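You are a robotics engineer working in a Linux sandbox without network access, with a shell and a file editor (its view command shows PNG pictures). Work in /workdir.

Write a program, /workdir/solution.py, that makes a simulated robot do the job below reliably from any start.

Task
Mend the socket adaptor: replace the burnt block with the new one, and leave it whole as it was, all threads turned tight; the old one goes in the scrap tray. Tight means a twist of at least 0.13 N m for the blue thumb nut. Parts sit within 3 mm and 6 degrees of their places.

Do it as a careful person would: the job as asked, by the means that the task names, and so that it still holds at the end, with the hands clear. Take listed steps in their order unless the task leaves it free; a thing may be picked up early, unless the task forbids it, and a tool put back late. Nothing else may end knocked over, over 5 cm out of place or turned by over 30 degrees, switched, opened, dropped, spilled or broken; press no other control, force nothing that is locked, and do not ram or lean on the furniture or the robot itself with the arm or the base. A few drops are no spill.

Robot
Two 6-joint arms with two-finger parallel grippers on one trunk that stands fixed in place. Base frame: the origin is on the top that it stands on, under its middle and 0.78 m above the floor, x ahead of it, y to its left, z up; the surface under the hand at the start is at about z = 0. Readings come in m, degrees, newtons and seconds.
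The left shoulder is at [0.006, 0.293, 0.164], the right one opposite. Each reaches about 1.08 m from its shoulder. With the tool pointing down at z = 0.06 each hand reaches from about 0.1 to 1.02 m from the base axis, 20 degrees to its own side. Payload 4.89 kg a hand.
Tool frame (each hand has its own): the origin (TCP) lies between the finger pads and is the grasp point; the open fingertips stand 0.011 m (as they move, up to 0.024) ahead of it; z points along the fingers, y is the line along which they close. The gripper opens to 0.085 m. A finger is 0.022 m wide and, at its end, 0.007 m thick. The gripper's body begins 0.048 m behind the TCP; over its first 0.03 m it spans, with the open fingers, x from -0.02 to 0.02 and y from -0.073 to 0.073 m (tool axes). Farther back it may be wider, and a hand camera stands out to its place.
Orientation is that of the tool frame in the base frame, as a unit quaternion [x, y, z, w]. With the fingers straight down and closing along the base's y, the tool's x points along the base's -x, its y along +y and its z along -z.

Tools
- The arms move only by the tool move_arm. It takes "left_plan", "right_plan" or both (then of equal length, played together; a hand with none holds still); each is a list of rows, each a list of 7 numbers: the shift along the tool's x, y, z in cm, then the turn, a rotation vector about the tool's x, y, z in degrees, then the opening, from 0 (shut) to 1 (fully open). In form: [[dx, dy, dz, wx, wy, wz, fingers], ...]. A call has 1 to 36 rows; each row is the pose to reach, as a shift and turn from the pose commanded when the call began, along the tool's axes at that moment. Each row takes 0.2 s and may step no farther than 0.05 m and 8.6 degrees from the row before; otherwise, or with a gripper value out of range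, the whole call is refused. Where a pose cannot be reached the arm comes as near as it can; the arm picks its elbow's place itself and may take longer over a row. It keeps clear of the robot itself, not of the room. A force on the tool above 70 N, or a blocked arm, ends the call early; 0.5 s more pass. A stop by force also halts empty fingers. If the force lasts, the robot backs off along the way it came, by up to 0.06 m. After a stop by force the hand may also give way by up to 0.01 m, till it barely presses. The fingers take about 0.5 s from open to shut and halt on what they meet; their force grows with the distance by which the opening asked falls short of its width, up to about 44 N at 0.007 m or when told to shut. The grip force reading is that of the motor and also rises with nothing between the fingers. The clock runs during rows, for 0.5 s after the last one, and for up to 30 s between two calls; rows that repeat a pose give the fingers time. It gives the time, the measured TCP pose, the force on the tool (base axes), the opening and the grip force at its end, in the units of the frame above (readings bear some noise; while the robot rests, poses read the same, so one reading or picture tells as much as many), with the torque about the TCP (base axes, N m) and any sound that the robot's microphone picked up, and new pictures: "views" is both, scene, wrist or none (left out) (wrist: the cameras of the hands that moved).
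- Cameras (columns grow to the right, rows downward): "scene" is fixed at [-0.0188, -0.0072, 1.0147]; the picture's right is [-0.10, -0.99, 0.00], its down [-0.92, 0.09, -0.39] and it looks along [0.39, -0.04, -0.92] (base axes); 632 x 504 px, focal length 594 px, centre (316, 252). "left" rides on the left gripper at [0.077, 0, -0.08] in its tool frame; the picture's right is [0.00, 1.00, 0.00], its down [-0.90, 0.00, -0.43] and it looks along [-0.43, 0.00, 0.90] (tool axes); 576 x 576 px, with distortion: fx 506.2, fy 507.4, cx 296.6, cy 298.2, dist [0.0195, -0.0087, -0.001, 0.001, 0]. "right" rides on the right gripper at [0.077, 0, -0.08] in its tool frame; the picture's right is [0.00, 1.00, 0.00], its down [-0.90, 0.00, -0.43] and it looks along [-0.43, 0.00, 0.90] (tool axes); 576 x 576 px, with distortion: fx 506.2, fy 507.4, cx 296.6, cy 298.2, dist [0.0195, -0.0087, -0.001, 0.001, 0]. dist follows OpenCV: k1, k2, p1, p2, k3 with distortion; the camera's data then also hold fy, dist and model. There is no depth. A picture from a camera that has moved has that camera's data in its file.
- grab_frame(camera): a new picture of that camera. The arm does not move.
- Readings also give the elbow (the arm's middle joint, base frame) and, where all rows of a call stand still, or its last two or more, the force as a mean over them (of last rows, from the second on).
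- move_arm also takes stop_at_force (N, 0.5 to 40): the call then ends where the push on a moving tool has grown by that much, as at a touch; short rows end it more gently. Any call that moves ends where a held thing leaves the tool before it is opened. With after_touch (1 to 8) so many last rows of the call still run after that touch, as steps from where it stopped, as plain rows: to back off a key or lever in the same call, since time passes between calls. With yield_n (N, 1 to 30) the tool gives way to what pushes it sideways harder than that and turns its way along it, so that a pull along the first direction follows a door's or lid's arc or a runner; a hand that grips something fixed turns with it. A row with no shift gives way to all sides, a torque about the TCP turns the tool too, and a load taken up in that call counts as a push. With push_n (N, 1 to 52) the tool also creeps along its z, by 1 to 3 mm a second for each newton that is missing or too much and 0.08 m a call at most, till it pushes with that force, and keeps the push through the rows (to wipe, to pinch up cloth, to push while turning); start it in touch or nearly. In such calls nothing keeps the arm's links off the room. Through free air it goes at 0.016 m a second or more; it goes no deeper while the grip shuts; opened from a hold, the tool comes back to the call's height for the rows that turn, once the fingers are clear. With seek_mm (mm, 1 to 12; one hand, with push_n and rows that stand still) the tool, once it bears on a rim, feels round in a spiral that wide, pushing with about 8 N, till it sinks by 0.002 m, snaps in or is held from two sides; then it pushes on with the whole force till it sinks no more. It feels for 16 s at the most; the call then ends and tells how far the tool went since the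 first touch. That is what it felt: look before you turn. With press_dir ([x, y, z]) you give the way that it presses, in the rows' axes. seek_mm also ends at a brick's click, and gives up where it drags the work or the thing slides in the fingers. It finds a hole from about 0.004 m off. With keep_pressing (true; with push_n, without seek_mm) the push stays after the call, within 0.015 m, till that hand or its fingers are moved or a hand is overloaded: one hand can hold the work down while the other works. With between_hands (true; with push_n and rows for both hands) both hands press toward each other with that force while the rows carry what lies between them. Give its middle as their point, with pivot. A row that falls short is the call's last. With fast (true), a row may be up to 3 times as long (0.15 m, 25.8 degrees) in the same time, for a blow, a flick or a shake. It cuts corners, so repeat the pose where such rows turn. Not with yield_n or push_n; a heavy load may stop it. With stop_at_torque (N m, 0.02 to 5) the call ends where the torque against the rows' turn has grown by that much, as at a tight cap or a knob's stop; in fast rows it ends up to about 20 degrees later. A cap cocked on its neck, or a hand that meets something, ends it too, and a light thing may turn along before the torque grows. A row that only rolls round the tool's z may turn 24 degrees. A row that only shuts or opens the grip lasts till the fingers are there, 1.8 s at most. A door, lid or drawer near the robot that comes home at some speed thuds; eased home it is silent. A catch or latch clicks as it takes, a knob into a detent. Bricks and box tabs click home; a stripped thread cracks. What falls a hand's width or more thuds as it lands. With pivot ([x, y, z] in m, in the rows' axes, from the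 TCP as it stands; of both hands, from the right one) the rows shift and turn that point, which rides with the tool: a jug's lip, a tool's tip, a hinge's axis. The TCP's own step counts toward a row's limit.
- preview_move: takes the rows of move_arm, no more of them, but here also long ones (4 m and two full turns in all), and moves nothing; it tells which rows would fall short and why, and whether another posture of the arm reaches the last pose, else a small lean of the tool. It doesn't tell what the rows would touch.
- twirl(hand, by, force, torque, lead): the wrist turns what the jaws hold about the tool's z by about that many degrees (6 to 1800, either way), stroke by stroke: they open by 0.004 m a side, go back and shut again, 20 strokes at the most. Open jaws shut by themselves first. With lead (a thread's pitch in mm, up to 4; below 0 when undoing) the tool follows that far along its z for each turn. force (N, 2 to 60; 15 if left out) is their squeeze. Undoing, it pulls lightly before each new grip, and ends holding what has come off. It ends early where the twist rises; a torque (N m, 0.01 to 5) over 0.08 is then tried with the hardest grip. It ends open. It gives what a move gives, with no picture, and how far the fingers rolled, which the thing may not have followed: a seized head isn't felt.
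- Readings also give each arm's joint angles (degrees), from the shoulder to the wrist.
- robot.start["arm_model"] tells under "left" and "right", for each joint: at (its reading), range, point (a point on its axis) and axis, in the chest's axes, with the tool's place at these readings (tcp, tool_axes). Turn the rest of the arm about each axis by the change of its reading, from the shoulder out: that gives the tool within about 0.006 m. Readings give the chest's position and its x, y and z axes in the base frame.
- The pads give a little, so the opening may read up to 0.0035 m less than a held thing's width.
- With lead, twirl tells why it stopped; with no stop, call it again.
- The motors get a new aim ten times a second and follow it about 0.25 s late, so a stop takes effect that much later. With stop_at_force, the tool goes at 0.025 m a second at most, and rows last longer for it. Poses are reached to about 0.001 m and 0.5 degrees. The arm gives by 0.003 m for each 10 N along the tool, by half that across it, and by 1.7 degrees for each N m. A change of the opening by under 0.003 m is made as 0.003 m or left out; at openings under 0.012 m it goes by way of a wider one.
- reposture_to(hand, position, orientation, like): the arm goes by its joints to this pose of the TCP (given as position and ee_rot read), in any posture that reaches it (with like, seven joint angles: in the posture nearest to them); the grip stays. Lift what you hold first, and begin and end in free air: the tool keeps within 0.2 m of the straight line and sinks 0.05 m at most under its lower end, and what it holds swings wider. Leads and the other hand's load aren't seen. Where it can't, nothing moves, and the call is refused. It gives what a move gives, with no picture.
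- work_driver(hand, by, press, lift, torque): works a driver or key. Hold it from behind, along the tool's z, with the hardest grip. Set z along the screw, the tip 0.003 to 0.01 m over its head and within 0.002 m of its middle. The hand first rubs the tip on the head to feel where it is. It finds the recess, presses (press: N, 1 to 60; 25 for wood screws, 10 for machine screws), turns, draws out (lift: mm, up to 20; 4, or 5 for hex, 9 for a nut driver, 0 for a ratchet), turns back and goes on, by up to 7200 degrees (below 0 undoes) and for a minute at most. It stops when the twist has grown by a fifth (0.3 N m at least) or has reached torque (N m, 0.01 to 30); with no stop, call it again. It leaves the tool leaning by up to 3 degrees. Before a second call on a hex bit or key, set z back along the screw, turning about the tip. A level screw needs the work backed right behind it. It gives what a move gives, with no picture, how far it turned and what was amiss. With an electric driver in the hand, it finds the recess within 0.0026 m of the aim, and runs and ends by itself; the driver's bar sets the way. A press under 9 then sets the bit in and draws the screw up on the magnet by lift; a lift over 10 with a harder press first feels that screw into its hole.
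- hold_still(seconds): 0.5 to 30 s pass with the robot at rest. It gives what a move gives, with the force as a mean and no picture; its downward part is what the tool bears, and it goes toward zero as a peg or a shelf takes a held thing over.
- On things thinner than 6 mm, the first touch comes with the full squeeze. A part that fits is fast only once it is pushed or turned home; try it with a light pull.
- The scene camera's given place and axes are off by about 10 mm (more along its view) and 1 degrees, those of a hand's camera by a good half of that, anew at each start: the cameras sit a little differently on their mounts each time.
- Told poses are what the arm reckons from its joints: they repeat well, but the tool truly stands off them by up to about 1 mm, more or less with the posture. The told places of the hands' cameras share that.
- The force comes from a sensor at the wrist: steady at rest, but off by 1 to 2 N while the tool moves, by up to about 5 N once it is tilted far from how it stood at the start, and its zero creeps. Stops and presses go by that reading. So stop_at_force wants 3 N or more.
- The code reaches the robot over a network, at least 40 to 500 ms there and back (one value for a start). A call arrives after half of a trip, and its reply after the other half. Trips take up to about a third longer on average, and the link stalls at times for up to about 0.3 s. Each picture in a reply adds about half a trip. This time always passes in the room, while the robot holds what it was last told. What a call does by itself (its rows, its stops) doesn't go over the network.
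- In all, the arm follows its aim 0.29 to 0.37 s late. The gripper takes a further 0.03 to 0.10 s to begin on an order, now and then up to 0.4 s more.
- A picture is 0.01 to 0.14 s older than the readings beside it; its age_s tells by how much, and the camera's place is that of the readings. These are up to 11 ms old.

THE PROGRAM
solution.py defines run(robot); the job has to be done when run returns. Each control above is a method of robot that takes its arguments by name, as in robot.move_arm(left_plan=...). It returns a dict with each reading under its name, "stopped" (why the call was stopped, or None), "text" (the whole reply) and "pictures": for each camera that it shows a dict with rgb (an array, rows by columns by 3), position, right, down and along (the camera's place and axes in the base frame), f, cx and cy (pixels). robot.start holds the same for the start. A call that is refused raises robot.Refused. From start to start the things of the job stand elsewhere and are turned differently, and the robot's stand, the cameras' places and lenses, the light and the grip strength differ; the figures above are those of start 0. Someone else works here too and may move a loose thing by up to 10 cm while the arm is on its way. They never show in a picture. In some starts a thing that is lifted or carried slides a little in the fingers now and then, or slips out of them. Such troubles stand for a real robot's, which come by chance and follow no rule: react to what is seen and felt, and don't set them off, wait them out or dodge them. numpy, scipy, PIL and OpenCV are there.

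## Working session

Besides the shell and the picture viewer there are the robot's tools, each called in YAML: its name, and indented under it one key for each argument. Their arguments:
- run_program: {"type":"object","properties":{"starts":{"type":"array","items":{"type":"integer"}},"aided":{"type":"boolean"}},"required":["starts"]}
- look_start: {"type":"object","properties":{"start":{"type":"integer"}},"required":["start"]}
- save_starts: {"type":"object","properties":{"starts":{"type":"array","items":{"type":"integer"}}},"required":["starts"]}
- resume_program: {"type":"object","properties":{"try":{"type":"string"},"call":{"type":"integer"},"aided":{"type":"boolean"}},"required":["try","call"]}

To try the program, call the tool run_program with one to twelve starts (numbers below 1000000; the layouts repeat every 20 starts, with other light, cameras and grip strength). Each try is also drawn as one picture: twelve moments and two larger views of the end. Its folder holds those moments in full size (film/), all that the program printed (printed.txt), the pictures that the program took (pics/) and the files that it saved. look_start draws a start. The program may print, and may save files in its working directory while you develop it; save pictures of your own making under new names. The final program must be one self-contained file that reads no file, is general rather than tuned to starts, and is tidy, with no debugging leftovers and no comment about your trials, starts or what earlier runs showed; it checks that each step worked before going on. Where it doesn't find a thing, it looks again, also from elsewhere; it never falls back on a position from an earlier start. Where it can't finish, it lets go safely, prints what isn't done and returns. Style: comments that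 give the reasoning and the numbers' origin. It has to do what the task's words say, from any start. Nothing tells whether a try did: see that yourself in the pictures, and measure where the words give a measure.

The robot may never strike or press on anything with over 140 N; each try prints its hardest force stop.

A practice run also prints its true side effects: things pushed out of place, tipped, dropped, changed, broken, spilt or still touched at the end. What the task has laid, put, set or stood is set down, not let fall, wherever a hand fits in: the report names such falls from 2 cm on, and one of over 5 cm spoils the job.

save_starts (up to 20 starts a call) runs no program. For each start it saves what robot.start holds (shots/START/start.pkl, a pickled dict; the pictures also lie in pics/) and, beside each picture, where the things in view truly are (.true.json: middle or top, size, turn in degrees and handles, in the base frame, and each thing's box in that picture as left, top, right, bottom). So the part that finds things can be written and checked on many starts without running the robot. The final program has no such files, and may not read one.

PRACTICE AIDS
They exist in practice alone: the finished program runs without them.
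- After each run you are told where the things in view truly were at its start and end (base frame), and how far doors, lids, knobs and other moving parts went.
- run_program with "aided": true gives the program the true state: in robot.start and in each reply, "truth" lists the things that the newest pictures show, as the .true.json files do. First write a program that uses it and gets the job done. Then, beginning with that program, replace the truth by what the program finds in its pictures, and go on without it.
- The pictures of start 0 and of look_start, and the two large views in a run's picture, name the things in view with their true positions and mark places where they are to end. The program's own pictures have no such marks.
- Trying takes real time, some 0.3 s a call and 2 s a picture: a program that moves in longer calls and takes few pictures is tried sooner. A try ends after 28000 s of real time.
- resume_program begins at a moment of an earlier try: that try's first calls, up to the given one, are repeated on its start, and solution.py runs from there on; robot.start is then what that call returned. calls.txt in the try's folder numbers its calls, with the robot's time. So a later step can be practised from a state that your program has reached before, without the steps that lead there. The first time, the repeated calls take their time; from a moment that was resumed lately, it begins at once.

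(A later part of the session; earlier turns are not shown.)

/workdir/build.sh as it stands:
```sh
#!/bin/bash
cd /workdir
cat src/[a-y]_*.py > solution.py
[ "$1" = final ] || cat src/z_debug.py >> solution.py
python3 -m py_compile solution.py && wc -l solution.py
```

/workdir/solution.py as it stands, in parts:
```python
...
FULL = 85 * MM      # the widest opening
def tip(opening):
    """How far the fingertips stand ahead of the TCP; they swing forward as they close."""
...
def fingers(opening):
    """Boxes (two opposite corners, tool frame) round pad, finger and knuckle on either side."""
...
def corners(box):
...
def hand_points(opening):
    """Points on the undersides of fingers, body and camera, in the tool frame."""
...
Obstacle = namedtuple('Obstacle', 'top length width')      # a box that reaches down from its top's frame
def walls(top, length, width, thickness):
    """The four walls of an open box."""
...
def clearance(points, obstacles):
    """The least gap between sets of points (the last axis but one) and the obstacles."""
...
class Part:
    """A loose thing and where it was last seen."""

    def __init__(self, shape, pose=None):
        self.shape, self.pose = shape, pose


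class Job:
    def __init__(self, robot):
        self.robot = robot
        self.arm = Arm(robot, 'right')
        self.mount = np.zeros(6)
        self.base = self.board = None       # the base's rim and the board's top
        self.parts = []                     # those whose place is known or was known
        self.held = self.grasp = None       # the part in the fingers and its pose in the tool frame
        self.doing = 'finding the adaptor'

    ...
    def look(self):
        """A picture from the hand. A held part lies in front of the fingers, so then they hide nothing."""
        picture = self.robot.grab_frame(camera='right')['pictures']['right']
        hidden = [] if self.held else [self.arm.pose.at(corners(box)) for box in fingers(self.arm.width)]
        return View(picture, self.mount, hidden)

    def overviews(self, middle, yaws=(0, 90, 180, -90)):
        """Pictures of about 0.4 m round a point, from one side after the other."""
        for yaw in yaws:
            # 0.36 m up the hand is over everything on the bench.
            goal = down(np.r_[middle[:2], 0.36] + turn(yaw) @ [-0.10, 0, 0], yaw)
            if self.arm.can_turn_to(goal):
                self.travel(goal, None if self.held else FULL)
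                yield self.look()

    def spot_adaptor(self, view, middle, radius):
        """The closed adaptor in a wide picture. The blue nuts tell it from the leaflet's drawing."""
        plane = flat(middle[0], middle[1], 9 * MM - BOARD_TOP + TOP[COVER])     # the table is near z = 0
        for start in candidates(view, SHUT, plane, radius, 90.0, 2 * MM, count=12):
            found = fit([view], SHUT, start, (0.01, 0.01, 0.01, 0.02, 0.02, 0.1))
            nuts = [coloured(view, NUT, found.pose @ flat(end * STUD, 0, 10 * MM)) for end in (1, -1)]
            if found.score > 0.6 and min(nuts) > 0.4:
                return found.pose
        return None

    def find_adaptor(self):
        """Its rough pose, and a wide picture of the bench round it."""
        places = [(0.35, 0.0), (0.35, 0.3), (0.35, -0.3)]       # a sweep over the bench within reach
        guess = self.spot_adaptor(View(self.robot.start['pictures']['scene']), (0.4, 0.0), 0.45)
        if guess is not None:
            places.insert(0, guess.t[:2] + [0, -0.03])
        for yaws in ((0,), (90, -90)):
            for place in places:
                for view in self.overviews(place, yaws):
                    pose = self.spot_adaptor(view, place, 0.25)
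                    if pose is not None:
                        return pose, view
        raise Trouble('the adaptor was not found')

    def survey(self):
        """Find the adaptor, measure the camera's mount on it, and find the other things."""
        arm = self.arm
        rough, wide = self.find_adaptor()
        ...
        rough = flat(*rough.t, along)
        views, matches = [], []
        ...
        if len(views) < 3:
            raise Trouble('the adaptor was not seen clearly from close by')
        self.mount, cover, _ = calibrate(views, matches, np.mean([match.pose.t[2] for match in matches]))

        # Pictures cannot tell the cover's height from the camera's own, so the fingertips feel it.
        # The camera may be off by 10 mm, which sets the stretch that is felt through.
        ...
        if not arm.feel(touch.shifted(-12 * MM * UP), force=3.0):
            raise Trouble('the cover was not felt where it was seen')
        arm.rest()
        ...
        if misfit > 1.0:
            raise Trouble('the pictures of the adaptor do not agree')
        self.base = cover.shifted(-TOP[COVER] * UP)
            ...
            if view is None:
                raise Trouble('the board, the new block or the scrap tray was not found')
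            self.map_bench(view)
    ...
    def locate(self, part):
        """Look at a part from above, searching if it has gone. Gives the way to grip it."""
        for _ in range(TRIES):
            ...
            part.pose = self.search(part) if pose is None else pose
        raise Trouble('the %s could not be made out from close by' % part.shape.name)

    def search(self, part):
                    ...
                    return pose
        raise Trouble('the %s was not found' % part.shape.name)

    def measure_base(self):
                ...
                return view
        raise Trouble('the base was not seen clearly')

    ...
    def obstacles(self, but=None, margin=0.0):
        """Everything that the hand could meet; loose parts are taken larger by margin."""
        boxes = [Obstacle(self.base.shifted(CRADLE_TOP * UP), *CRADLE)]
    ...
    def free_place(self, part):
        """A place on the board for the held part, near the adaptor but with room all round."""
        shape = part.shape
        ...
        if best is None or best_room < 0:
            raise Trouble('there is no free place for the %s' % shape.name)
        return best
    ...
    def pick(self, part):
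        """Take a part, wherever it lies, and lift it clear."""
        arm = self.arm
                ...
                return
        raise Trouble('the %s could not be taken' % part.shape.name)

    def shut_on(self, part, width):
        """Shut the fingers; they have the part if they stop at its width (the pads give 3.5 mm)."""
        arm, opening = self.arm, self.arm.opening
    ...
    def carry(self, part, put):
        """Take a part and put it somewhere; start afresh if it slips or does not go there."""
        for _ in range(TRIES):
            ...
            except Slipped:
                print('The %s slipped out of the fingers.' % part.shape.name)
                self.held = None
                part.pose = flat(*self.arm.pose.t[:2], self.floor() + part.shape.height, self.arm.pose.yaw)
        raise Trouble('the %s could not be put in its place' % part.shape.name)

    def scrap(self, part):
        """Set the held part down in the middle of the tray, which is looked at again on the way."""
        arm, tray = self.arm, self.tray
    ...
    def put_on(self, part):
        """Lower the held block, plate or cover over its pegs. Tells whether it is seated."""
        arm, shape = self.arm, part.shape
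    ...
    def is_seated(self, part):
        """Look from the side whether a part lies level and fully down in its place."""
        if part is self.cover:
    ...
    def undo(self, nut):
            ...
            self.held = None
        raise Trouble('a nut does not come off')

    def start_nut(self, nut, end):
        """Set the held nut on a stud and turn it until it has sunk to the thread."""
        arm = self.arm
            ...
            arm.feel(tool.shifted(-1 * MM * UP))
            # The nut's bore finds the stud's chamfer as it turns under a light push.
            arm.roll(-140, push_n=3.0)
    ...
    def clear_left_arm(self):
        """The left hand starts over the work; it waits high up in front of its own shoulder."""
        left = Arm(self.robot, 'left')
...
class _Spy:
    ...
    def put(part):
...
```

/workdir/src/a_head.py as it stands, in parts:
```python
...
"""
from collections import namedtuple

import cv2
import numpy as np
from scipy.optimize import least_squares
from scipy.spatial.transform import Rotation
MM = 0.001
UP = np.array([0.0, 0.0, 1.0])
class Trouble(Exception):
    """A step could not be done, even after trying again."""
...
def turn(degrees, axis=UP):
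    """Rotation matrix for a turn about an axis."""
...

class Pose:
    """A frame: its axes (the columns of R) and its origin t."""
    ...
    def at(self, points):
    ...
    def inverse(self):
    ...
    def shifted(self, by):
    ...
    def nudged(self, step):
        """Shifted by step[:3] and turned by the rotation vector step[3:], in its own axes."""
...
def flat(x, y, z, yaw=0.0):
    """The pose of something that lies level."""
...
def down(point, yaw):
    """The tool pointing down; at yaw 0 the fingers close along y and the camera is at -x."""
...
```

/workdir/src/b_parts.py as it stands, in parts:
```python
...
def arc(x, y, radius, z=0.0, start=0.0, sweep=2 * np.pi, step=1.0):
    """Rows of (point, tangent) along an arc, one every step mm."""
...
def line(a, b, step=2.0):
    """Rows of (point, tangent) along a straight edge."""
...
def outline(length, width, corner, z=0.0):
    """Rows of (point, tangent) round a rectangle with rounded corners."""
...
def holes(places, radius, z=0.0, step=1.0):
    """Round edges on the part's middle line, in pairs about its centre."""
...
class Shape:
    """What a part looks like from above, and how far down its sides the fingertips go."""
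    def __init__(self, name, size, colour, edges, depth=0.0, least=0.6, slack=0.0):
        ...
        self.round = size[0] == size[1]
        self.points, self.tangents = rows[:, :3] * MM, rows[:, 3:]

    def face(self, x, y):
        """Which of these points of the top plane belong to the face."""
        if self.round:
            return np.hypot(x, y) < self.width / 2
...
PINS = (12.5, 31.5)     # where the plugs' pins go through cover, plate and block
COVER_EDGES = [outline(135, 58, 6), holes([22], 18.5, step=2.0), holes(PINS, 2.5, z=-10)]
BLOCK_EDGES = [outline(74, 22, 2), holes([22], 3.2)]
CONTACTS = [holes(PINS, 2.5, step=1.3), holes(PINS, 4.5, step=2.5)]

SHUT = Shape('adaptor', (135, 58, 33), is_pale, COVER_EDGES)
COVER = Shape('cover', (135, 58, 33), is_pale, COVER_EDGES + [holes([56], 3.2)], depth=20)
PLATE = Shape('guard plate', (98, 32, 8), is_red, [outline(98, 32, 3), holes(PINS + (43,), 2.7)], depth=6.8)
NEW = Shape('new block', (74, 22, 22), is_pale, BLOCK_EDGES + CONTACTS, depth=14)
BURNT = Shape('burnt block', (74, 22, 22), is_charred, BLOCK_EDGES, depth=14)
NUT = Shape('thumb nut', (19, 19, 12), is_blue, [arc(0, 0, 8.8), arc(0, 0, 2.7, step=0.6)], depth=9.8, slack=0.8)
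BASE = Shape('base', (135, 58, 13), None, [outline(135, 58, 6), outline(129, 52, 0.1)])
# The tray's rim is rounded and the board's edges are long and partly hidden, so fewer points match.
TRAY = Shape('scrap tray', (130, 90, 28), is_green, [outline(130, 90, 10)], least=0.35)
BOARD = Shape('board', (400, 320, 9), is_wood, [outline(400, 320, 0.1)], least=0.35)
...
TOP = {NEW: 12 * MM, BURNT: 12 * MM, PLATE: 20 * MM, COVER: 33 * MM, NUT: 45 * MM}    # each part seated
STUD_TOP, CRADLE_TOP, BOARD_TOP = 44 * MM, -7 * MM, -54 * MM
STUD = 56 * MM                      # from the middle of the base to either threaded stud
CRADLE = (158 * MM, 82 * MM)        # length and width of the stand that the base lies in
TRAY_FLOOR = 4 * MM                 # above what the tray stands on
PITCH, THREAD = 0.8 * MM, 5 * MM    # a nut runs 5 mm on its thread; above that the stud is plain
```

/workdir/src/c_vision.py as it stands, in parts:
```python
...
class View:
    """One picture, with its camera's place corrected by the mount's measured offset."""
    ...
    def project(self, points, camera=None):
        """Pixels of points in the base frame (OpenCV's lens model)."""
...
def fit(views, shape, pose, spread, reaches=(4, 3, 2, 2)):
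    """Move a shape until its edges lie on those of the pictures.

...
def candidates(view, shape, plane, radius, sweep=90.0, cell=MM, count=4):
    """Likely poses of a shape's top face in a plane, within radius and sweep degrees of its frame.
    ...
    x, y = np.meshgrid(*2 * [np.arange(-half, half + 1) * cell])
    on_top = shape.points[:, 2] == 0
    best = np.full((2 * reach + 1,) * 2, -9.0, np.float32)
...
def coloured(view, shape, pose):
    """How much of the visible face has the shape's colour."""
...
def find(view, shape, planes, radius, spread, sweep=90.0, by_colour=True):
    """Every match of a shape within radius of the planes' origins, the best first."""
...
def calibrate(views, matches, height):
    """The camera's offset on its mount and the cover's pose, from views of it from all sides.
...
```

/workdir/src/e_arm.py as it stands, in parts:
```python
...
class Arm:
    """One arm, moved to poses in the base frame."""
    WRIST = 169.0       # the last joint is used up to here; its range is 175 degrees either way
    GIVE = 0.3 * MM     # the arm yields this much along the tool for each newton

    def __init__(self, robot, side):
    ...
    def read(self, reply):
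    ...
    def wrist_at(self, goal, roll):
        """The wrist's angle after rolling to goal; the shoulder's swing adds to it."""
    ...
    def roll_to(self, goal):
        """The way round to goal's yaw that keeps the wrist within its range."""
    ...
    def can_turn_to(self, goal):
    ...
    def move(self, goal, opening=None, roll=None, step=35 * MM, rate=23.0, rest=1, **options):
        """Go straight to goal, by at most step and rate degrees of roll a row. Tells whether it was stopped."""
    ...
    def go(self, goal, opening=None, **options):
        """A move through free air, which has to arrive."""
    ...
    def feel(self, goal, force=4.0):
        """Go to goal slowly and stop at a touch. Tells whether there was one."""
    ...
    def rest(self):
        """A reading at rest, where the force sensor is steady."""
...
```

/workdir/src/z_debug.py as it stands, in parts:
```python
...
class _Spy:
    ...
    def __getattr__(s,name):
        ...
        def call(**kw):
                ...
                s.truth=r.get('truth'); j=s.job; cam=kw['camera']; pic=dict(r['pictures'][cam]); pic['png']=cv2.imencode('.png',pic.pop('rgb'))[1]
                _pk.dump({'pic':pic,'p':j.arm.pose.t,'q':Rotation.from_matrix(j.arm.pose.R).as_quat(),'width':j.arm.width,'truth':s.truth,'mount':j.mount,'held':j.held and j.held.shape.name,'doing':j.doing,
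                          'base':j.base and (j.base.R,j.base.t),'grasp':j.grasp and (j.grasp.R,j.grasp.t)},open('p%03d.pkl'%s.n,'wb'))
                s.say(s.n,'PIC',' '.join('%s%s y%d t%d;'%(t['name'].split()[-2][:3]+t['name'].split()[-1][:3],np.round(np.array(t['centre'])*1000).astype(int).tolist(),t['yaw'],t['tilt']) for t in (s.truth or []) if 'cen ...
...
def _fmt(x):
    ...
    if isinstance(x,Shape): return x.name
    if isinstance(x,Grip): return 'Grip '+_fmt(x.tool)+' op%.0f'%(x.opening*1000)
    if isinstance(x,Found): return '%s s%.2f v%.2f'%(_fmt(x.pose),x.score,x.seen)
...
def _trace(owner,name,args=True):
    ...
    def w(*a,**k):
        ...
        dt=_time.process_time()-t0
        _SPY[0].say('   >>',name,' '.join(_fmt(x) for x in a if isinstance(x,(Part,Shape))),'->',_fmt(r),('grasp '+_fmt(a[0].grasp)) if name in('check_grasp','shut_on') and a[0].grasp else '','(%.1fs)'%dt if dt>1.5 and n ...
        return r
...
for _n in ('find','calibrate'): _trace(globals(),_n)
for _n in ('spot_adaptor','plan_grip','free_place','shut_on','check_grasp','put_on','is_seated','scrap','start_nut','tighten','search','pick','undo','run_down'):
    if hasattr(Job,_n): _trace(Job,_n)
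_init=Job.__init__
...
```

```bash
cd /workdir; cp -r src dev/src_v1; python3 - <<'E'
def sub(f,a,b):
    s=open(f).read(); assert s.count(a)==1,(f,a,s.count(a)); open(f,'w').write(s.replace(a,b))
sub('src/b_parts.py',"""BLOCK_EDGES = [outline(74, 22, 2), holes([22], 3.2)]
CONTACTS = [holes(PINS, 2.5, step=1.3), holes(PINS, 4.5, step=2.5)]
""","""# A bevelled edge shows in the middle of its bevel, 0.3 mm under the face.
BLOCK_EDGES = [outline(73.8, 21.8, 2, z=-0.3), holes([22], 3.2, z=-0.25)]
CONTACTS = [holes(PINS, 2.4, z=0.1, step=1.3), holes(PINS, 4.55, z=0.1, step=2.5)]
""")
sub('src/b_parts.py',"# The tray's rim is","""# A stud's chamfered tip and its two flanks, as seen from the side that x points to.
STUD_TIP = Shape('stud', (5, 5, 11), None, [arc(0, 0, 1.5, step=0.5), arc(0, 0, 2.5, -1, np.pi / 2, np.pi, 0.5)]
                 + [line((0, y, -1.5), (0, y, -9.5), step=0.8) for y in (2.5, -2.5)])
# The tray's rim is""")
sub('src/b_parts.py',"on_top = shape.points[:, 2] == 0" if False else "TRAY_FLOOR = 4 * MM ","TRAY_FLOOR = 4 * MM ")
sub('src/c_vision.py',"on_top = shape.points[:, 2] == 0","on_top = shape.points[:, 2] > -MM")
sub('src/e_arm.py',"    GIVE = 0.3 * MM     # the arm yields this much along the tool for each newton\n","")
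s=open('src/c_vision.py').read()
s+='''

def triangulate(rays):
    """The point nearest to several lines, each given by two of its points."""
    across = [np.eye(3) - np.outer(b - a, b - a) / ((b - a) @ (b - a)) for a, b in rays]
    return np.linalg.solve(sum(across), sum(m @ a for m, (a, _) in zip(across, rays)))
'''
open('src/c_vision.py','w').write(s)
E
cat > src/f_job.py <<'E'


# ---------------------------------------------------------------------------------------------
# The bench: where things are, and where there is room
# ---------------------------------------------------------------------------------------------

# How far a pose may be off in a fit (m, rad): level at a known height, level, and lying anyhow.
LEVEL = (0.003, 0.003, 0, 0, 0, 0.05)
UPRIGHT = (0.003, 0.003, 0.005, 0, 0, 0.05)
LOOSE = (0.003, 0.003, 0.005, 0.05, 0.08, 0.05)
TILT_NOISE = 3.5    # degrees; one picture tells a small part's lean no better
GAP = 6 * MM        # between an open finger and the part
TRIES = 8

Grip = namedtuple('Grip', 'tool opening room')


class Part:
    """A loose thing and where it was last seen."""

    def __init__(self, shape, pose=None):
        self.shape, self.pose = shape, pose


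class Bench:
    def __init__(self, base):
        self.base, self.board = base, None      # the base's rim and the board's top
        self.cover, self.plate, self.burnt = (Part(shape, self.seat(shape)) for shape in (COVER, PLATE, BURNT))
        self.nuts = [Part(NUT, self.seat(NUT, end)) for end in (-1, 1)]
        self.new, self.tray = Part(NEW), Part(TRAY)
        self.parts = [self.cover, self.plate, self.burnt, self.new, self.tray] + self.nuts

    def seat(self, shape, end=0):
        """Where a part belongs on the base; a nut at one end (-1 or 1) of it."""
        return self.base @ flat(end * STUD, 0, TOP[shape])

    def floor(self):
        return self.base.t[2] + BOARD_TOP

    def back(self):
        """The x of the board's far edge. Behind it stands the leaflet, with drawings of the parts."""
        return self.board.at(corners(BOARD.box))[:, 0].max() if self.board else self.base.t[0] + 0.2

    def on_stud(self, nut):
        x, y, z = self.base.inverse().at(nut.pose.t)
        return np.hypot(abs(x) - STUD, y) < 4 * MM and -3 * MM < z - TOP[NUT] < NUT.height

    def in_tray(self, part):
        x, y, z = self.tray.pose.inverse().at(part.pose.t)
        return abs(x) < TRAY.length / 2 - 10 * MM and abs(y) < TRAY.width / 2 - 10 * MM and z < 4 * MM

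    # ----- what a picture shows ------------------------------------------------------------------

    def sight(self, view, part, planes, radius, sweep, by_colour=True):
        """The pose of the part's best match in these planes, or None."""
        shape = part.shape
        # The rounded rims of nut and tray tell no depth, so they stay in the plane.
        spread = LEVEL if shape in (NUT, TRAY) else LOOSE
        twins = [nut.pose.t for nut in self.nuts if shape is NUT and nut is not part]
        for match in find(view, shape, planes, radius, spread, sweep, by_colour):
            pose = match.pose
            span = NUT.width / 2 * view.focal[0] / np.linalg.norm(pose.t - view.camera.t)
            if pose.t[0] > self.back() + 0.03 or any(
                    np.linalg.norm(view.project(twin) - view.project(pose.t)) < span for twin in twins):
                continue
            if spread is LOOSE and pose.tilt < TILT_NOISE:
                pose = fit([view], shape, flat(*pose.t, pose.yaw), UPRIGHT, reaches=(3, 2, 2)).pose
            # Both ends look alike. The nearer reading is kept, so that a part goes back as it was.
            before = part.pose or self.base
            return pose if pose.R[:, 0] @ before.R[:, 0] >= 0 else pose @ flat(0, 0, 0, 180)
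        return None

    def near(self, view, part, radius=12 * MM):
        """Whether the picture shows the part about where it was; its pose is then renewed."""
        # Close to the hand a nut's top mirrors grey, so its colour is not asked for.
        pose = self.sight(view, part, [part.pose], radius, 10, by_colour=part.shape is not NUT)
        part.pose = pose or part.pose
        return pose is not None

    def anywhere(self, view, part):
        """Whether the picture shows the part at all, on the bench or on top of the adaptor."""
        camera, height = view.camera, part.shape.height
        ahead = camera.R[:, 2] * (camera.t[2] - self.floor() - height) / -camera.R[2, 2]
        # The picture spans 60 degrees and is slanted, so its middle lies beyond the optical axis.
        middle = flat(*(camera.t + ahead * [1.1, 1.1, 1]))
        pose = self.sight(view, part, [middle], 0.72 * np.linalg.norm(ahead), 90)
        if pose is None and part is not self.tray:
            planes = [self.base.shifted((z + height) * UP) for z in np.arange(-10, 50, 11) * MM]
            pose = self.sight(view, part, planes, 0.09, 90)
        part.pose = pose or part.pose
        return pose is not None

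    def take_stock(self, view, but=None):
        """Renew from a wide picture what lies beside the adaptor."""
        if self.board is None:
            top = self.base.shifted(BOARD_TOP * UP)
            for match in find(view, BOARD, [top, top @ flat(0, 0, 0, 90)], 0.12, LEVEL, sweep=3)[:1]:
                self.board = match.pose
        for part in self.parts:
            if part.pose is None:
                self.anywhere(view, part)
            elif part is not but and part.pose.t[2] < self.base.t[2] and not self.near(view, part):
                self.anywhere(view, part)

    def stud(self, view, end):
        """The tip of a stud. It stands up to 0.9 mm off the middle of its hole in the cover."""
        for match in find(view, COVER, [self.cover.pose], 4 * MM, LEVEL, sweep=2)[:1]:
            self.cover.pose = match.pose
        both = self.cover.pose.at([[x, 0, STUD_TOP - TOP[COVER]] for x in (STUD, -STUD)])
        hole = min(both, key=lambda point: np.linalg.norm(point - self.seat(NUT, end).t))
        facing = np.degrees(np.arctan2(*(view.camera.t - hole)[1::-1]))
        best = max((fit([view], STUD_TIP, flat(*(hole + offset), facing), (MM, MM, 0, 0, 0, 0), reaches=(2, 2))
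                    for offset in ring(0.7 * MM, 6)), key=lambda match: match.score)
        return best.pose.t if best.score > 0.6 and np.linalg.norm(best.pose.t - hole) < 1.5 * MM else hole

    # ----- room ----------------------------------------------------------------------------------

    def obstacles(self, but, margin=0.0):
        """Everything that the hand could meet; loose parts are taken larger by margin."""
        boxes = [Obstacle(self.base.shifted(CRADLE_TOP * UP), *CRADLE)]
        boxes += walls(self.base, BASE.length, BASE.width, 3 * MM)
        boxes += [Obstacle(self.base @ flat(end * STUD, 0, STUD_TOP), 9 * MM, 9 * MM) for end in (1, -1)]
        for part in self.parts:
            if part is not but:
                size = part.shape.length + 2 * margin, part.shape.width + 2 * margin
                boxes += walls(part.pose, *size, 5 * MM + margin) if part is self.tray else [Obstacle(part.pose, *size)]
        # The leaflet leans away at about 55 degrees, with tall things beside it.
        boxes += [Obstacle(flat(self.back() + behind + 0.5, 0, top), 1.0, 3.0)
                  for behind, top in ((0.025, 0.04), (0.055, 0.08), (0.085, 0.12), (0.11, 0.28))]
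        return boxes

    def inside_edge(self, points):
        """How far sets of points stay within the board."""
        return (BOARD.box[1, :2] - abs(self.board.inverse().at(points)[..., :2])).min((-2, -1))

    def plan_grip(self, part, arm):
        """Of all ways to take a part across its width, the plainest one that leaves the hand room."""
        shape, obstacles = part.shape, self.obstacles(part)
        if shape.round:
            ways = [(0.0, yaw) for yaw in range(0, 360, 15)]
        else:
            ways = [(share * shape.length, yaw) for share in (0, 0.15, -0.15, 0.3, -0.3) for yaw in (0, 180)]
        grips = []
        for shift, yaw in ways:
            tool = part.pose @ down([shift, 0, tip(shape.width) - shape.depth], yaw)
            for gap in (GAP, GAP / 2) if arm.can_turn_to(tool) else ():
                opening = shape.width + 2 * gap
                room = clearance(tool.at(hand_points(opening)), obstacles)
                # Room counts up to 8 mm; each millimetre of it is worth 20 mm of grip off the middle.
                merit = min(room, 8 * MM) - abs(shift) / 20 - (GAP - gap) / 2 - 1e-6 * abs(arm.roll_to(tool))
                grips.append((room > 0, merit, Grip(tool, opening, room)))
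        return max(grips, key=lambda entry: entry[:2])[2]

    def plan_drag(self, part, arm):
        """Where the shut fingertips can press on a hemmed-in part, and the shift that frees it most."""
        shape, obstacles = part.shape, self.obstacles(part)
        tools = [part.pose @ down([share * shape.length, 0, tip(0)], yaw)
                 for share in (0, 0.35, -0.35) for yaw in range(0, 360, 90)]
        tool = max(filter(arm.can_turn_to, tools),
                   key=lambda way: min(clearance(way.at(hand_points(0)), obstacles), 4 * MM))
        points = np.vstack([part.pose.at(shape.underside), tool.at(hand_points(0))])
        shifts = np.array(ring(30 * MM, 16)[1:])
        room = sum(clearance(points + share * shifts[:, None], obstacles) for share in (0.3, 0.6, 1))
        edge = self.inside_edge(part.pose.at(shape.underside) + shifts[:, None])
        return tool, shifts[np.argmax(room + np.minimum(edge, 0))]

    def free_place(self, part, grasp, arm):
        """A place on the board for the held part, near the adaptor but with room all round."""
        shape, obstacles = part.shape, self.obstacles(part, margin=20 * MM)
        x, y = np.meshgrid(*(np.arange(low, high, 0.01) for low, high in BOARD.box.T[:2]))
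        places = self.board.at(np.column_stack([x.ravel(), y.ravel(), np.full(x.size, shape.height)]))
        ways = []
        for yaw in self.base.yaw + np.arange(0, 360, 90):
            lying = flat(0, 0, 0, yaw)
            tool, underside = lying @ grasp.inverse(), lying.at(shape.underside)
            points = np.vstack([underside, tool.at(hand_points(shape.width + 2 * GAP))])
            room = np.minimum(clearance(places[:, None] + points, obstacles),
                              2 * self.inside_edge(places[:, None] + underside))
            # Room counts up to 25 mm; beyond that, the shortest carry and the least roll win.
            merit = (np.minimum(room, 25 * MM) - np.linalg.norm((places - self.base.t)[:, :2], axis=1) / 30
                     - 2e-5 * abs(arm.roll_to(tool.shifted(self.base.t))))
            ways += [(merit[k], lying.shifted(places[k])) for k in np.argsort(-merit)[:20]
                     if room[k] > -10 * MM and arm.can_turn_to(tool.shifted(places[k]))]
        if not ways:
            raise Trouble('there is no free place for the %s' % shape.name)
        return max(ways, key=lambda way: way[0])[1]


# ---------------------------------------------------------------------------------------------
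# The job
# ---------------------------------------------------------------------------------------------

STROKE = 2 * Arm.WRIST - 6      # degrees that a nut is turned in one grip
NUT_OPENING = NUT.width + 10 * MM
# The task asks for 0.13 N m. The twist read just after a step sinks by two fifths as the pads
# creep, so this much leaves 0.13 even at rest, and it is well under the 0.4 at which they slip.
TIGHT = 0.23


class Job:
    def __init__(self, robot):
        self.robot = robot
        self.arm = Arm(robot, 'right')
        self.mount = np.zeros(6)
        self.bench = None
        self.held = self.grasp = None       # the part in the fingers and its pose in the tool frame

    # ----- looking -------------------------------------------------------------------------------

    def look(self):
        """A picture from the hand. A held part lies in front of the fingers, so then they hide nothing."""
        picture = self.robot.grab_frame(camera='right')['pictures']['right']
        hidden = [] if self.held else [self.arm.pose.at(corners(box)) for box in fingers(self.arm.width)]
        return View(picture, self.mount, hidden)

    def overviews(self, middle, yaws=(0, 90, 180, -90)):
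        """Pictures of about 0.4 m round a point, from one side after the other."""
        for yaw in yaws:
            # 0.36 m up the hand is over everything on the bench.
            goal = down(np.r_[middle[:2], 0.36] + turn(yaw) @ [-0.10, 0, 0], yaw)
            if self.arm.can_turn_to(goal):
                self.travel(goal, FULL)
                yield self.look()

    def spot_adaptor(self, view, middle, radius):
        """The closed adaptor in a wide picture. The blue nuts tell it from the leaflet's drawing."""
        plane = flat(middle[0], middle[1], BOARD.height - BOARD_TOP + TOP[COVER])   # the table is near z = 0
        for start in candidates(view, SHUT, plane, radius, 90.0, 2 * MM, count=12):
            found = fit([view], SHUT, start, (0.01, 0.01, 0.01, 0.02, 0.02, 0.1))
            nuts = [coloured(view, NUT, found.pose @ flat(end * STUD, 0, 10 * MM)) for end in (1, -1)]
            if found.score > SHUT.least and min(nuts) > 0.4:
                return found.pose
        return None

    def find_adaptor(self):
        """Its rough pose, and a wide picture of the bench round it."""
        places = [(0.35, 0.0), (0.35, 0.3), (0.35, -0.3)]       # a sweep over the bench within reach
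        guess = self.spot_adaptor(View(self.robot.start['pictures']['scene']), (0.4, 0.0), 0.45)
        if guess is not None:
            places.insert(0, guess.t[:2] + [0, -0.03])
        for yaws in ((0,), (90, -90)):
            for place in places:
                for view in self.overviews(place, yaws):
                    pose = self.spot_adaptor(view, place, 0.25)
                    if pose is not None:
                        return flat(*pose.t, pose.yaw % 180), view
        raise Trouble('the adaptor was not found')

    def survey(self):
        """Find the adaptor, measure the camera's mount on it, and find the other things."""
        arm = self.arm
        rough, wide = self.find_adaptor()
        views, matches = [], []
        for yaw, height in ((-180, 0.12), (-90, 0.085), (0, 0.12), (90, 0.085)):
            goal = down(rough.t + height * UP, rough.yaw + yaw)
            if arm.can_turn_to(goal):
                self.travel(goal, FULL)
                view = self.look()
                for match in find(view, SHUT, [rough], 0.025, (0.01, 0.01, 0.01, 0.03, 0.03, 0.1), sweep=8)[:1]:
                    views.append(view)
                    matches.append(match)
        if len(views) < 3:
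            raise Trouble('the adaptor was not seen clearly from close by')
        self.mount, cover, _ = calibrate(views, matches, np.mean([match.pose.t[2] for match in matches]))

        # A near and a far view tell the camera's tilt from its shift, and fix its roll.
        touch = down(cover.t + tip(0) * UP, arm.aim.yaw)
        arm.go(touch.shifted(28 * MM * UP), 0.0)
        wide.camera = wide.told.nudged(self.mount)
        for view in (wide, self.look()):
            match = fit([view], SHUT, cover, LOOSE, reaches=(6, 4, 3, 2, 2))
            if match.score > SHUT.least:
                views.append(view)
                matches.append(match)

        # Pictures cannot tell the cover's height from the camera's own, so the fingertips feel it.
        # A stop that leaves no push behind was the sensor's noise.
        arm.rest()
        zero = arm.force[2]
        for _ in range(TRIES):
            if not arm.feel(touch.shifted(-20 * MM * UP), force=3.0):
                raise Trouble('the cover was not felt where it was seen')
            arm.go(arm.aim.shifted(-1 * MM * UP))
            arm.rest()
            if arm.force[2] > zero + 1.0:
                break
        height = arm.pose.t[2] - tip(0)
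        arm.go(arm.aim.shifted(20 * MM * UP))
        self.mount, cover, misfit = calibrate(views, matches, height)
        if misfit > 1.0:
            raise Trouble('the pictures of the adaptor do not agree')

        bench = self.bench = Bench(cover.shifted(-TOP[COVER] * UP))
        wide.camera = wide.told.nudged(self.mount)
        for view in chain([wide], self.overviews(bench.base.t), self.overviews(bench.base.t + [0, -0.15, 0])):
            bench.take_stock(view)
            if bench.board and bench.new.pose and bench.tray.pose:
                return
        raise Trouble('the board, the new block or the scrap tray was not found')

    def search(self, part):
        """Look for a part from high up, from all sides, round its last place and over the board."""
        for view in chain(self.overviews(part.pose.t), self.overviews(self.bench.board.t)):
            if self.bench.anywhere(view, part):
                return
        raise Trouble('the %s was not found' % part.shape.name)

    def take_stock(self):
        """After an unlooked-for touch: something else may have been moved into the way."""
        self.bench.take_stock(next(self.overviews(self.bench.board.t)), but=self.held)

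    def locate(self, part):
        """Look at a part from above, searching if it has gone."""
        bench = self.bench
        for _ in range(TRIES):
            grip = bench.plan_grip(part, self.arm)
            self.travel(down(self.above(grip.tool.t), grip.tool.yaw), grip.opening)
            view = self.look()
            if bench.near(view, part):
                if part.shape is not NUT or self.range_nut(part, view):
                    return
            elif not bench.anywhere(view, part):
                self.search(part)
        raise Trouble('the %s could not be made out from close by' % part.shape.name)

    def range_nut(self, nut, first):
        """A nut's height takes a second picture, a quarter turn from the first."""
        bench, rays = self.bench, [(first.camera.t, nut.pose.t)]
        self.arm.roll(np.copysign(90, self.arm.wrist), free=True)
        second = self.look()
        if not bench.near(second, nut, radius=20 * MM):
            return False
        x, y, z = triangulate(rays + [(second.camera.t, nut.pose.t)])
        # That is good to about a millimetre; the seat and the board are known better.
        for known in (bench.seat(NUT).t[2], bench.floor() + NUT.height):
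            z = known if -3 * MM < z - known < 1.5 * MM else z
        nut.pose = flat(x, y, z)
        return True

    def side_view(self, side=-1):
        """A picture across the adaptor that shows it from end to end."""
        base = self.bench.base
        self.travel(down(base.at([0, side * 0.02, 0.12]), base.yaw + side * 90), FULL)
        return self.look()

    def measure_base(self):
        """Look at the open base, which has a millimetre of play in its stand. Gives the picture."""
        for side in (-1, 1):
            view = self.side_view(side)
            for match in find(view, BASE, [self.bench.base], 6 * MM, LEVEL, sweep=3)[:1]:
                self.bench.base = match.pose
                return view
        raise Trouble('the base was not seen clearly')

    # ----- taking and setting down ---------------------------------------------------------------

    def above(self, point):
        """The point over this one at which hand and load clear a nut on a stud by 12 mm."""
        hanging = tip(0)
        if self.held:
            hanging = max(hanging, self.grasp.at(corners(self.held.shape.box))[:, 2].max())
        return np.r_[point[:2], max(point[2], self.bench.seat(NUT).t[2] + THREAD + 12 * MM + hanging)]

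    def rise(self, height=0.0):
        """Straight up, out of reach of the adaptor and at least to this height."""
        aim = self.arm.aim
        height = max(height, self.above(aim.t)[2]) if self.bench else height
        if aim.t[2] < height - MM:
            self.arm.go(Pose(aim.R, np.r_[aim.t[:2], height]), step=25 * MM)

    def travel(self, goal, opening=None):
        """Up and across to a pose in free air. The fingers stay shut on what they hold."""
        self.rise(goal.t[2])
        self.arm.go(goal, None if self.held else opening)

    def hover(self, tool, opening=None):
        self.travel(Pose(tool.R, self.above(tool.t)), opening)

    def pick(self, part):
        """Take a part, wherever it lies, and lift it clear."""
        arm, bench = self.arm, self.bench
        for _ in range(TRIES):
            self.locate(part)
            grip = bench.plan_grip(part, arm)
            if grip.room < 0:
                self.drag(part)
                continue
            # The fingers come in along their own line, feeling their way.
            ready = grip.tool @ flat(0, 0, -25 * MM)
            self.hover(ready, grip.opening)
            if (grip.tool.tilt > 1 and arm.feel(ready)) or arm.feel(grip.tool):
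                self.take_stock()
                continue
            # The part may have been moved while the hand was on its way.
            aimed = part.pose
            if not bench.near(self.look(), part, 5 * MM) or np.linalg.norm((part.pose.t - aimed.t)[:2]) > 2.5 * MM:
                continue
            if self.undo(part) if part.shape is NUT and bench.on_stud(part) else self.shut_on(part):
                self.hold(part)
                self.rise()
                return
        raise Trouble('the %s could not be taken' % part.shape.name)

    def shut_on(self, part):
        """Shut the fingers; they have the part if they stop at its width (the pads give 3.5 mm)."""
        opening = self.arm.opening
        self.arm.grip(0.0)
        if -4 * MM < self.arm.width - part.shape.width < 2 * MM:
            return True
        self.arm.grip(opening)
        return False

    def hold(self, part):
        """Note how the part lies in the shut fingers, which have squared and centred it."""
        arm = self.arm
        arm.held_width, self.held = arm.width, part
        seen = arm.pose.inverse() @ part.pose
        self.grasp = down([seen.t[0], 0, seen.t[2]], 0 if part.shape.round else 180 * round(seen.yaw / 180))

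    def drag(self, part):
        """Draw a hemmed-in part into the open: the pads grip its top better than the board grips it."""
        tool, shift = self.bench.plan_drag(part, self.arm)
        self.hover(tool, 0.0)
        self.arm.feel(tool.shifted(-4 * MM * UP))
        self.arm.move(self.arm.aim.shifted(shift), step=3 * MM, push_n=6.0)
        part.pose = part.pose.shifted(shift)

    def check_grasp(self, view):
        """Measure how the part lies in the fingers now. Tells whether it is level enough to be fitted."""
        shape, tool = self.held.shape, self.arm.pose
        expected = tool @ self.grasp
        if shape is NUT:
            matches = find(view, NUT, [expected], 8 * MM, (0.003, 0.001, 0, 0, 0.1, 0), by_colour=False)
            if not matches:
                return False
            # The picture gives a line of sight. A nut slides downward, so it is taken to have kept its x.
            eye, seen = tool.inverse().at([view.camera.t, matches[0].pose.t])
            self.grasp = down(eye + (seen - eye) * (self.grasp.t[0] - eye[0]) / (seen[0] - eye[0]), 0)
            return matches[0].pose.tilt < 2 * TILT_NOISE
        planes = [expected.shifted(-slid * UP) for slid in (0, 5 * MM)]
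        pose = self.bench.sight(view, Part(shape, expected), planes, 12 * MM, 4, by_colour=False)
        if pose is not None:
            self.grasp = tool.inverse() @ pose
        return pose is not None and pose.tilt < TILT_NOISE

    def let_go(self):
        arm, part = self.arm, self.held
        part.pose = flat(*arm.pose.at(self.grasp.t), (arm.pose @ self.grasp).yaw)
        arm.grip(min(FULL, part.shape.width + 2 * GAP))
        self.held = None

    def set_down(self, pose):
        """Lower the held part until it stands at pose and let go, unless something is in the way."""
        arm = self.arm
        self.hover(pose @ self.grasp.inverse())
        known = self.check_grasp(self.look())
        tool = Pose(arm.aim.R, pose.t - arm.aim.R @ self.grasp.t)
        # 15 mm further down covers the step from the board to the table. A slide on the way makes
        # a part touch a few millimetres early; the lowest thing that could be in the way is 8 mm high.
        arm.feel(tool.shifted(-15 * MM * UP), force=3.0)
        if arm.pose.t[2] > tool.t[2] + 2 * MM:
            known = self.check_grasp(self.look())
        if known and arm.pose.at(self.grasp.t)[2] > pose.t[2] + 5 * MM:
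            return False
        self.let_go()
        self.rise()
        return True

    def park(self, part):
        """Set the held part aside on the board."""
        for _ in range(TRIES):
            if self.set_down(self.bench.free_place(part, self.grasp, self.arm)):
                part.pose = flat(*part.pose.t[:2], self.bench.floor() + part.shape.height, part.pose.yaw)
                return True
            self.take_stock()
        raise Trouble('the %s could not be set down' % part.shape.name)

    def carry(self, part, put):
        """Take a part and put it somewhere; start afresh if it slips or does not go there."""
        for _ in range(TRIES):
            try:
                if self.held is not part:
                    self.pick(part)
                if put(part):
                    return
            except Slipped:
                print('The %s slipped out of the fingers.' % part.shape.name)
                below = self.arm.pose @ self.grasp
                part.pose, self.held = flat(*below.t[:2], self.bench.floor() + part.shape.height, below.yaw), None
        raise Trouble('the %s could not be put in its place' % part.shape.name)

    def reachable(self, pose):
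        """The pose for the held part, or the same end for end if the wrist cannot turn to it."""
        return pose if self.arm.can_turn_to(pose @ self.grasp.inverse()) else pose @ flat(0, 0, 0, 180)

    # ----- block, plate and cover ----------------------------------------------------------------

    def scrap(self, part):
        """Set the held part down in the middle of the tray, which is looked at again on the way."""
        bench, tray = self.bench, self.bench.tray
        inside = flat(0, 0, TRAY_FLOOR - TRAY.height + part.shape.height)
        # From 40 mm further up and to one side, the block in the fingers hides little of the tray.
        self.hover(self.reachable(tray.pose @ inside) @ self.grasp.inverse() @ flat(-0.04, 0, -0.155))
        view = self.look()
        if not (bench.near(view, tray) or bench.anywhere(view, tray)):
            self.search(tray)
        if not self.set_down(self.reachable(tray.pose @ inside)):
            return False
        self.travel(self.arm.aim, FULL)
        view = self.look()
        return bench.near(view, tray) and bench.near(view, part) and bench.in_tray(part)

    def put_on(self, part):
        """Lower the held block, plate or cover over its pegs. Tells whether it is seated."""
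        arm, seat = self.arm, self.reachable(self.bench.seat(part.shape))
        # The pegs' tips forgive a little over a millimetre, so a ring that wide is tried after a miss.
        for offset in ring(1.2 * MM, 4):
            self.hover(seat @ self.grasp.inverse())
            if not self.check_grasp(self.look()):
                break
            tool = (seat @ self.grasp.inverse()).shifted(offset)
            arm.go(Pose(tool.R, self.above(tool.t) - 8 * MM * UP))
            arm.feel(tool.shifted(-4 * MM * UP), force=5.0)
            # On top of its pegs a part stands at least 7 mm too high.
            if arm.pose.t[2] < tool.t[2] + 4.5 * MM:
                self.let_go()
                return self.is_seated(part)
        self.park(part)
        self.measure_base()
        return False

    def is_seated(self, part):
        """Look from the side whether a part lies level and fully down in its place."""
        bench = self.bench
        view = self.side_view() if part is bench.cover else self.measure_base()
        part.pose = bench.seat(part.shape)
        if not bench.near(view, part):
            return False
        # The task allows 3 mm and 6 degrees; the holes' play alone makes up 1 mm.
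        off = bench.seat(part.shape).inverse() @ part.pose
        if np.hypot(*off.t[:2]) > 2.7 * MM or abs(off.t[2]) > 2.5 * MM or off.tilt > 0.1 or abs(off.yaw) > 4:
            return False
        part.pose = part.pose.shifted(-off.t[2] * UP)
        return True

    # ----- the nuts ------------------------------------------------------------------------------

    def wind(self, nut, wrist):
        """Open a little, come level with the nut and roll to this angle of the wrist, for a new stroke."""
        arm = self.arm
        arm.grip(NUT_OPENING)
        roll = arm.wrist - wrist
        arm.move(down(nut.pose.t + (tip(NUT.width) - NUT.depth) * UP, arm.aim.yaw + roll), roll=roll, free=True)

    def undo(self, nut):
        """Turn a nut off its thread. Tells whether it is free, and in the fingers."""
        arm, free = self.arm, self.bench.seat(NUT).t[2] + THREAD
        for _ in range(2 * int(THREAD / PITCH * 360 / STROKE)):
            lead = PITCH * STROKE / 360
            last = nut.pose.t[2] + lead > free - 0.3 * MM
            self.wind(nut, STROKE / 2)
            if last:
                arm.rest()
            zero = arm.force[2]
            if not self.shut_on(nut):
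                return False
            rise = np.clip(free + 0.5 * MM - nut.pose.t[2], 0, lead)
            arm.roll(STROKE, rise)
            nut.pose = nut.pose.shifted(rise * UP)
            if last:
                # A nut that still holds would lift the adaptor, which weighs 2 N.
                arm.move(arm.aim.shifted(3 * MM * UP))
                arm.rest()
                if arm.force[2] > zero - 1.0:
                    nut.pose = nut.pose.shifted(3 * MM * UP)
                    return True
                arm.move(arm.aim.shifted(-3 * MM * UP))
        raise Trouble('a nut does not come off')

    def start_nut(self, nut, end):
        """Set the held nut on a stud and turn it until it has sunk to the thread."""
        arm, bench = self.arm, self.bench
        level = bench.seat(NUT).t[2] + THREAD
        for offset in ring(1.2 * MM, 4):
            place = bench.seat(NUT, end).t
            yaw = arm.aim.yaw + arm.wrist_at(down(place, 0), 0) + 120   # leaves the wrist room to turn
            # 8 mm higher than need be, the nut does not hide the stud's tip.
            self.travel(down(self.above(place) + 8 * MM * UP, yaw))
            view = self.look()
            if not self.check_grasp(view):
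                break
            tool = flat(*(bench.stud(view, end) + offset)[:2], level, yaw) @ self.grasp.inverse()
            arm.go(tool.shifted(14 * MM * UP))
            arm.feel(tool.shifted(-1 * MM * UP))
            # The nut's bore finds the stud's chamfer as it turns under a light push.
            arm.roll(-140, push_n=3.0)
            self.check_grasp(self.look())
            # On the stud's tip a nut stands 5 mm too high.
            if arm.pose.at(self.grasp.t)[2] < level + 2.5 * MM:
                self.let_go()
                nut.pose = flat(*nut.pose.t[:2], level)
                return True
            arm.roll(170)       # back, so that no thread can be holding when the hand rises
        self.park(nut)
        return False

    def run_down(self, nut):
        """Turn a started nut down and tighten it. Tells whether it came tight on the cover."""
        arm, lowest = self.arm, self.bench.seat(NUT).t[2]
        if not self.bench.near(self.look(), nut, 4 * MM):
            return False
        for _ in range(2 * int(THREAD / PITCH * 360 / STROKE)):
            self.wind(nut, -STROKE / 2)
            if not self.shut_on(nut):
                return False
            before, left = arm.wrist, nut.pose.t[2] - lowest
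            sink = min(PITCH * STROKE / 360, left)
            # A stop comes 0.3 s late and the twist grows by 0.009 N m a degree, so the last turns are slow.
            stopped = arm.roll(-STROKE, -sink, rate=23.0 if left - sink > 1.2 * MM else 6.0, stop_at_torque=0.1)
            nut.pose = nut.pose.shifted(-sink * (arm.wrist - before) / STROKE * UP)
            if stopped and self.tighten(nut):
                arm.grip(NUT_OPENING)
                # A nut that binds with turns still to go is cocked on its thread.
                return nut.pose.t[2] < lowest + 1.5 * MM
        arm.grip(NUT_OPENING)
        return False

    def tighten(self, nut):
        """Turn in small steps, reading the twist after each. Tells whether the nut came tight."""
        arm = self.arm
        self.wind(nut, min(arm.wrist, 40.0))
        arm.rest()
        zero, twists, turned = arm.moment[2], [0.0], 0.0
        arm.grip(0.0)
        while twists[-1] < TIGHT and turned < (110 if twists[-1] > 0.08 else 60):
            step = 7.0 if twists[-1] < 0.13 else 3.0
            arm.move(down(arm.aim.t, arm.aim.yaw - step), rest=2)
            twists.append(arm.moment[2] - zero)
            turned += step
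        # Weak fingers may slip before TIGHT; a steady 0.18 N m is still well over what is asked.
        tight = twists[-1] >= TIGHT or np.median(twists[-5:]) > 0.18
        if tight:
            print('A nut was tightened with %.2f N m.' % max(twists))
        return tight

    # ----- the whole -----------------------------------------------------------------------------

    def clear_left_arm(self):
        """The left hand starts over the work; it waits high up in front of its own shoulder."""
        left = Arm(self.robot, 'left')
        left.go(Pose(left.aim.R, np.r_[left.aim.t[:2], 0.45]))
        left.go(Pose(left.aim.R, np.r_[left.foot[:2] + [0.36, 0.12], 0.45]))

    def inspect(self):
        """A last look: the adaptor is whole, and the burnt block is still in the tray."""
        bench = self.bench
        view = self.side_view()
        if not all(bench.near(view, part, 4 * MM) for part in [bench.cover] + bench.nuts):
            view = self.side_view(1)
            if not all(bench.near(view, part, 4 * MM) for part in [bench.cover] + bench.nuts):
                raise Trouble('the cover and its nuts are not seen in their places')
        self.take_stock()
        if not bench.in_tray(bench.burnt):
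            self.carry(bench.burnt, self.scrap)

    def steps(self):
        """The work in its order, as (what, how)."""
        bench = self.bench

        def nut_on(end):
            return lambda nut: self.start_nut(nut, end) and self.run_down(nut)

        return [('take off the first nut', partial(self.carry, bench.nuts[0], self.park)),
                ('take off the second nut', partial(self.carry, bench.nuts[1], self.park)),
                ('take off the cover', partial(self.carry, bench.cover, self.park)),
                ('take off the guard plate', partial(self.carry, bench.plate, self.park)),
                ('put the burnt block in the tray', partial(self.carry, bench.burnt, self.scrap)),
                ('measure the open base', self.measure_base),
                ('put in the new block', partial(self.carry, bench.new, self.put_on)),
                ('put back the guard plate', partial(self.carry, bench.plate, self.put_on)),
                ('put back the cover', partial(self.carry, bench.cover, self.put_on)),
                ('put on and tighten the first nut', partial(self.carry, bench.nuts[0], nut_on(-1))),
                ('put on and tighten the second nut', partial(self.carry, bench.nuts[1], nut_on(1))),
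                ('check the result', self.inspect)]

    def withdraw(self):
        """Leave nothing in the fingers, and take the hand up out of the way."""
        with suppress(Trouble, Slipped, self.robot.Refused):
            if self.held:
                self.park(self.held)
        with suppress(Trouble, Slipped, self.robot.Refused):
            if self.held:       # no free place: down to whatever is underneath
                self.arm.feel(Pose(self.arm.aim.R, np.r_[self.arm.aim.t[:2], self.bench.floor()]), force=3.0)
                self.let_go()
            elif self.arm.opening == 0:
                self.arm.grip(min(FULL, self.arm.width + 2 * GAP))
        with suppress(Trouble, Slipped, self.robot.Refused):
            self.rise(0.3)


def run(robot):
    job, todo = Job(robot), [('the whole job', None)]
    try:
        job.clear_left_arm()
        job.survey()
        todo = job.steps()
        while todo:
            todo[0][1]()
            todo.pop(0)
        print('The adaptor is mended and the burnt block is in the scrap tray.')
    except (Trouble, robot.Refused) as trouble:
        print('Stopped, because %s. Not done: %s.' % (trouble, '; '.join(what for what, _ in todo)))
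    job.withdraw()
E
python3 - <<'E'
def sub(f,a,b):
    s=open(f).read(); assert s.count(a)==1,(f,a,s.count(a)); open(f,'w').write(s.replace(a,b))
import os; os.chdir('/workdir')
sub('src/a_head.py',"from collections import namedtuple\n","from collections import namedtuple\nfrom contextlib import suppress\nfrom functools import partial\nfrom itertools import chain\n")
sub('src/a_head.py',"class Pose:",'''def ring(radius, count):
    """Level offsets: none at all, then count of them evenly round a circle."""
    return [np.zeros(3)] + [turn(360 * k / count) @ [radius, 0, 0] for k in range(count)]


class Pose:''')
sub('src/b_parts.py',"""        self.points, self.tangents = rows[:, :3] * MM, rows[:, 3:]
""","""        self.points, self.tangents = rows[:, :3] * MM, rows[:, 3:]
        self.box = np.array([[-0.5, -0.5, -1], [0.5, 0.5, 0]]) * size * MM
        x, y = np.meshgrid(np.linspace(*self.box[:, 0], 9), np.linspace(*self.box[:, 1], 5))
        self.underside = np.column_stack([x.ravel(), y.ravel(), np.full(x.size, -self.height)])
""")
sub('src/z_debug.py',"'doing':j.doing,","")
sub('src/z_debug.py',"'base':j.base and (j.base.R,j.base.t)","'base':j.bench and (j.bench.base.R,j.bench.base.t)")
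sub('src/z_debug.py',"""for _n in ('spot_adaptor','plan_grip','free_place','shut_on','check_grasp','put_on','is_seated','scrap','start_nut','tighten','search','pick','undo','run_down'):
    if hasattr(Job,_n): _trace(Job,_n)""","""for _n in ('spot_adaptor','plan_grip','free_place','hold','check_grasp','put_on','is_seated','scrap','start_nut','tighten','search','pick','undo','run_down','range_nut','drag','plan_drag','stud','take_stock','anywhere','set_down','inspect','right'):
    for _c in (Job,Bench):
        if hasattr(_c,_n): _trace(_c,_n)""")
sub('src/z_debug.py',"if name in('check_grasp','shut_on') and a[0].grasp else ''","if name in('check_grasp','hold') and a[0].grasp else _fmt(a[1].pose) if name=='range_nut' else ''")
sub('src/z_debug.py',"' op%.0f'%(x.opening*1000)","' op%.0f room%.1f'%(x.opening*1000,x.room*1000)")
E
./build.sh; python3 -m pyflakes solution.py 2>/dev/null | head; awk 'length>120' solution.py | head -20 | cut -c1-150
```

```text
1336 solution.py
        s._r=robot; s.start=robot.start; s.Refused=robot.Refused; s.n=0; s.t0=_time.time(); s.truth=robot.start.get('truth'); s.last=robot.start; s.jo
                s.truth=r.get('truth'); j=s.job; cam=kw['camera']; pic=dict(r['pictures'][cam]); pic['png']=cv2.imencode('.png',pic.pop('rgb'))[1]
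                _pk.dump({'pic':pic,'p':j.arm.pose.t,'q':Rotation.from_matrix(j.arm.pose.R).as_quat(),'width':j.arm.width,'truth':s.truth,'mount':j.mo
                          'base':j.bench and (j.bench.base.R,j.bench.base.t),'grasp':j.grasp and (j.grasp.R,j.grasp.t)},open('p%03d.pkl'%s.n,'wb'))
                s.say(s.n,'PIC',' '.join('%s%s y%d t%d;'%(t['name'].split()[-2][:3]+t['name'].split()[-1][:3],np.round(np.array(t['centre'])*1000).ast
                s.say(s.n,'%.0fs'%r['clock'],'[%.0f]'%(_time.time()-s.t0),name[:4],len(kw.get(h+'_plan',[])),{k:v for k,v in kw.items() if 'plan' not 
        _SPY[0].say('   >>',name,' '.join(_fmt(x) for x in a if isinstance(x,(Part,Shape))),'->',_fmt(r),('grasp '+_fmt(a[0].grasp)) if name in('check
for _n in ('spot_adaptor','plan_grip','free_place','hold','check_grasp','put_on','is_seated','scrap','start_nut','tighten','search','pick','undo','run
    print('calls',spy.n,'clock',spy.last['clock'],'wall %.0f'%(_time.time()-spy.t0),'began',_time.strftime('%H:%M:%S',_time.gmtime(spy.t0)))
```

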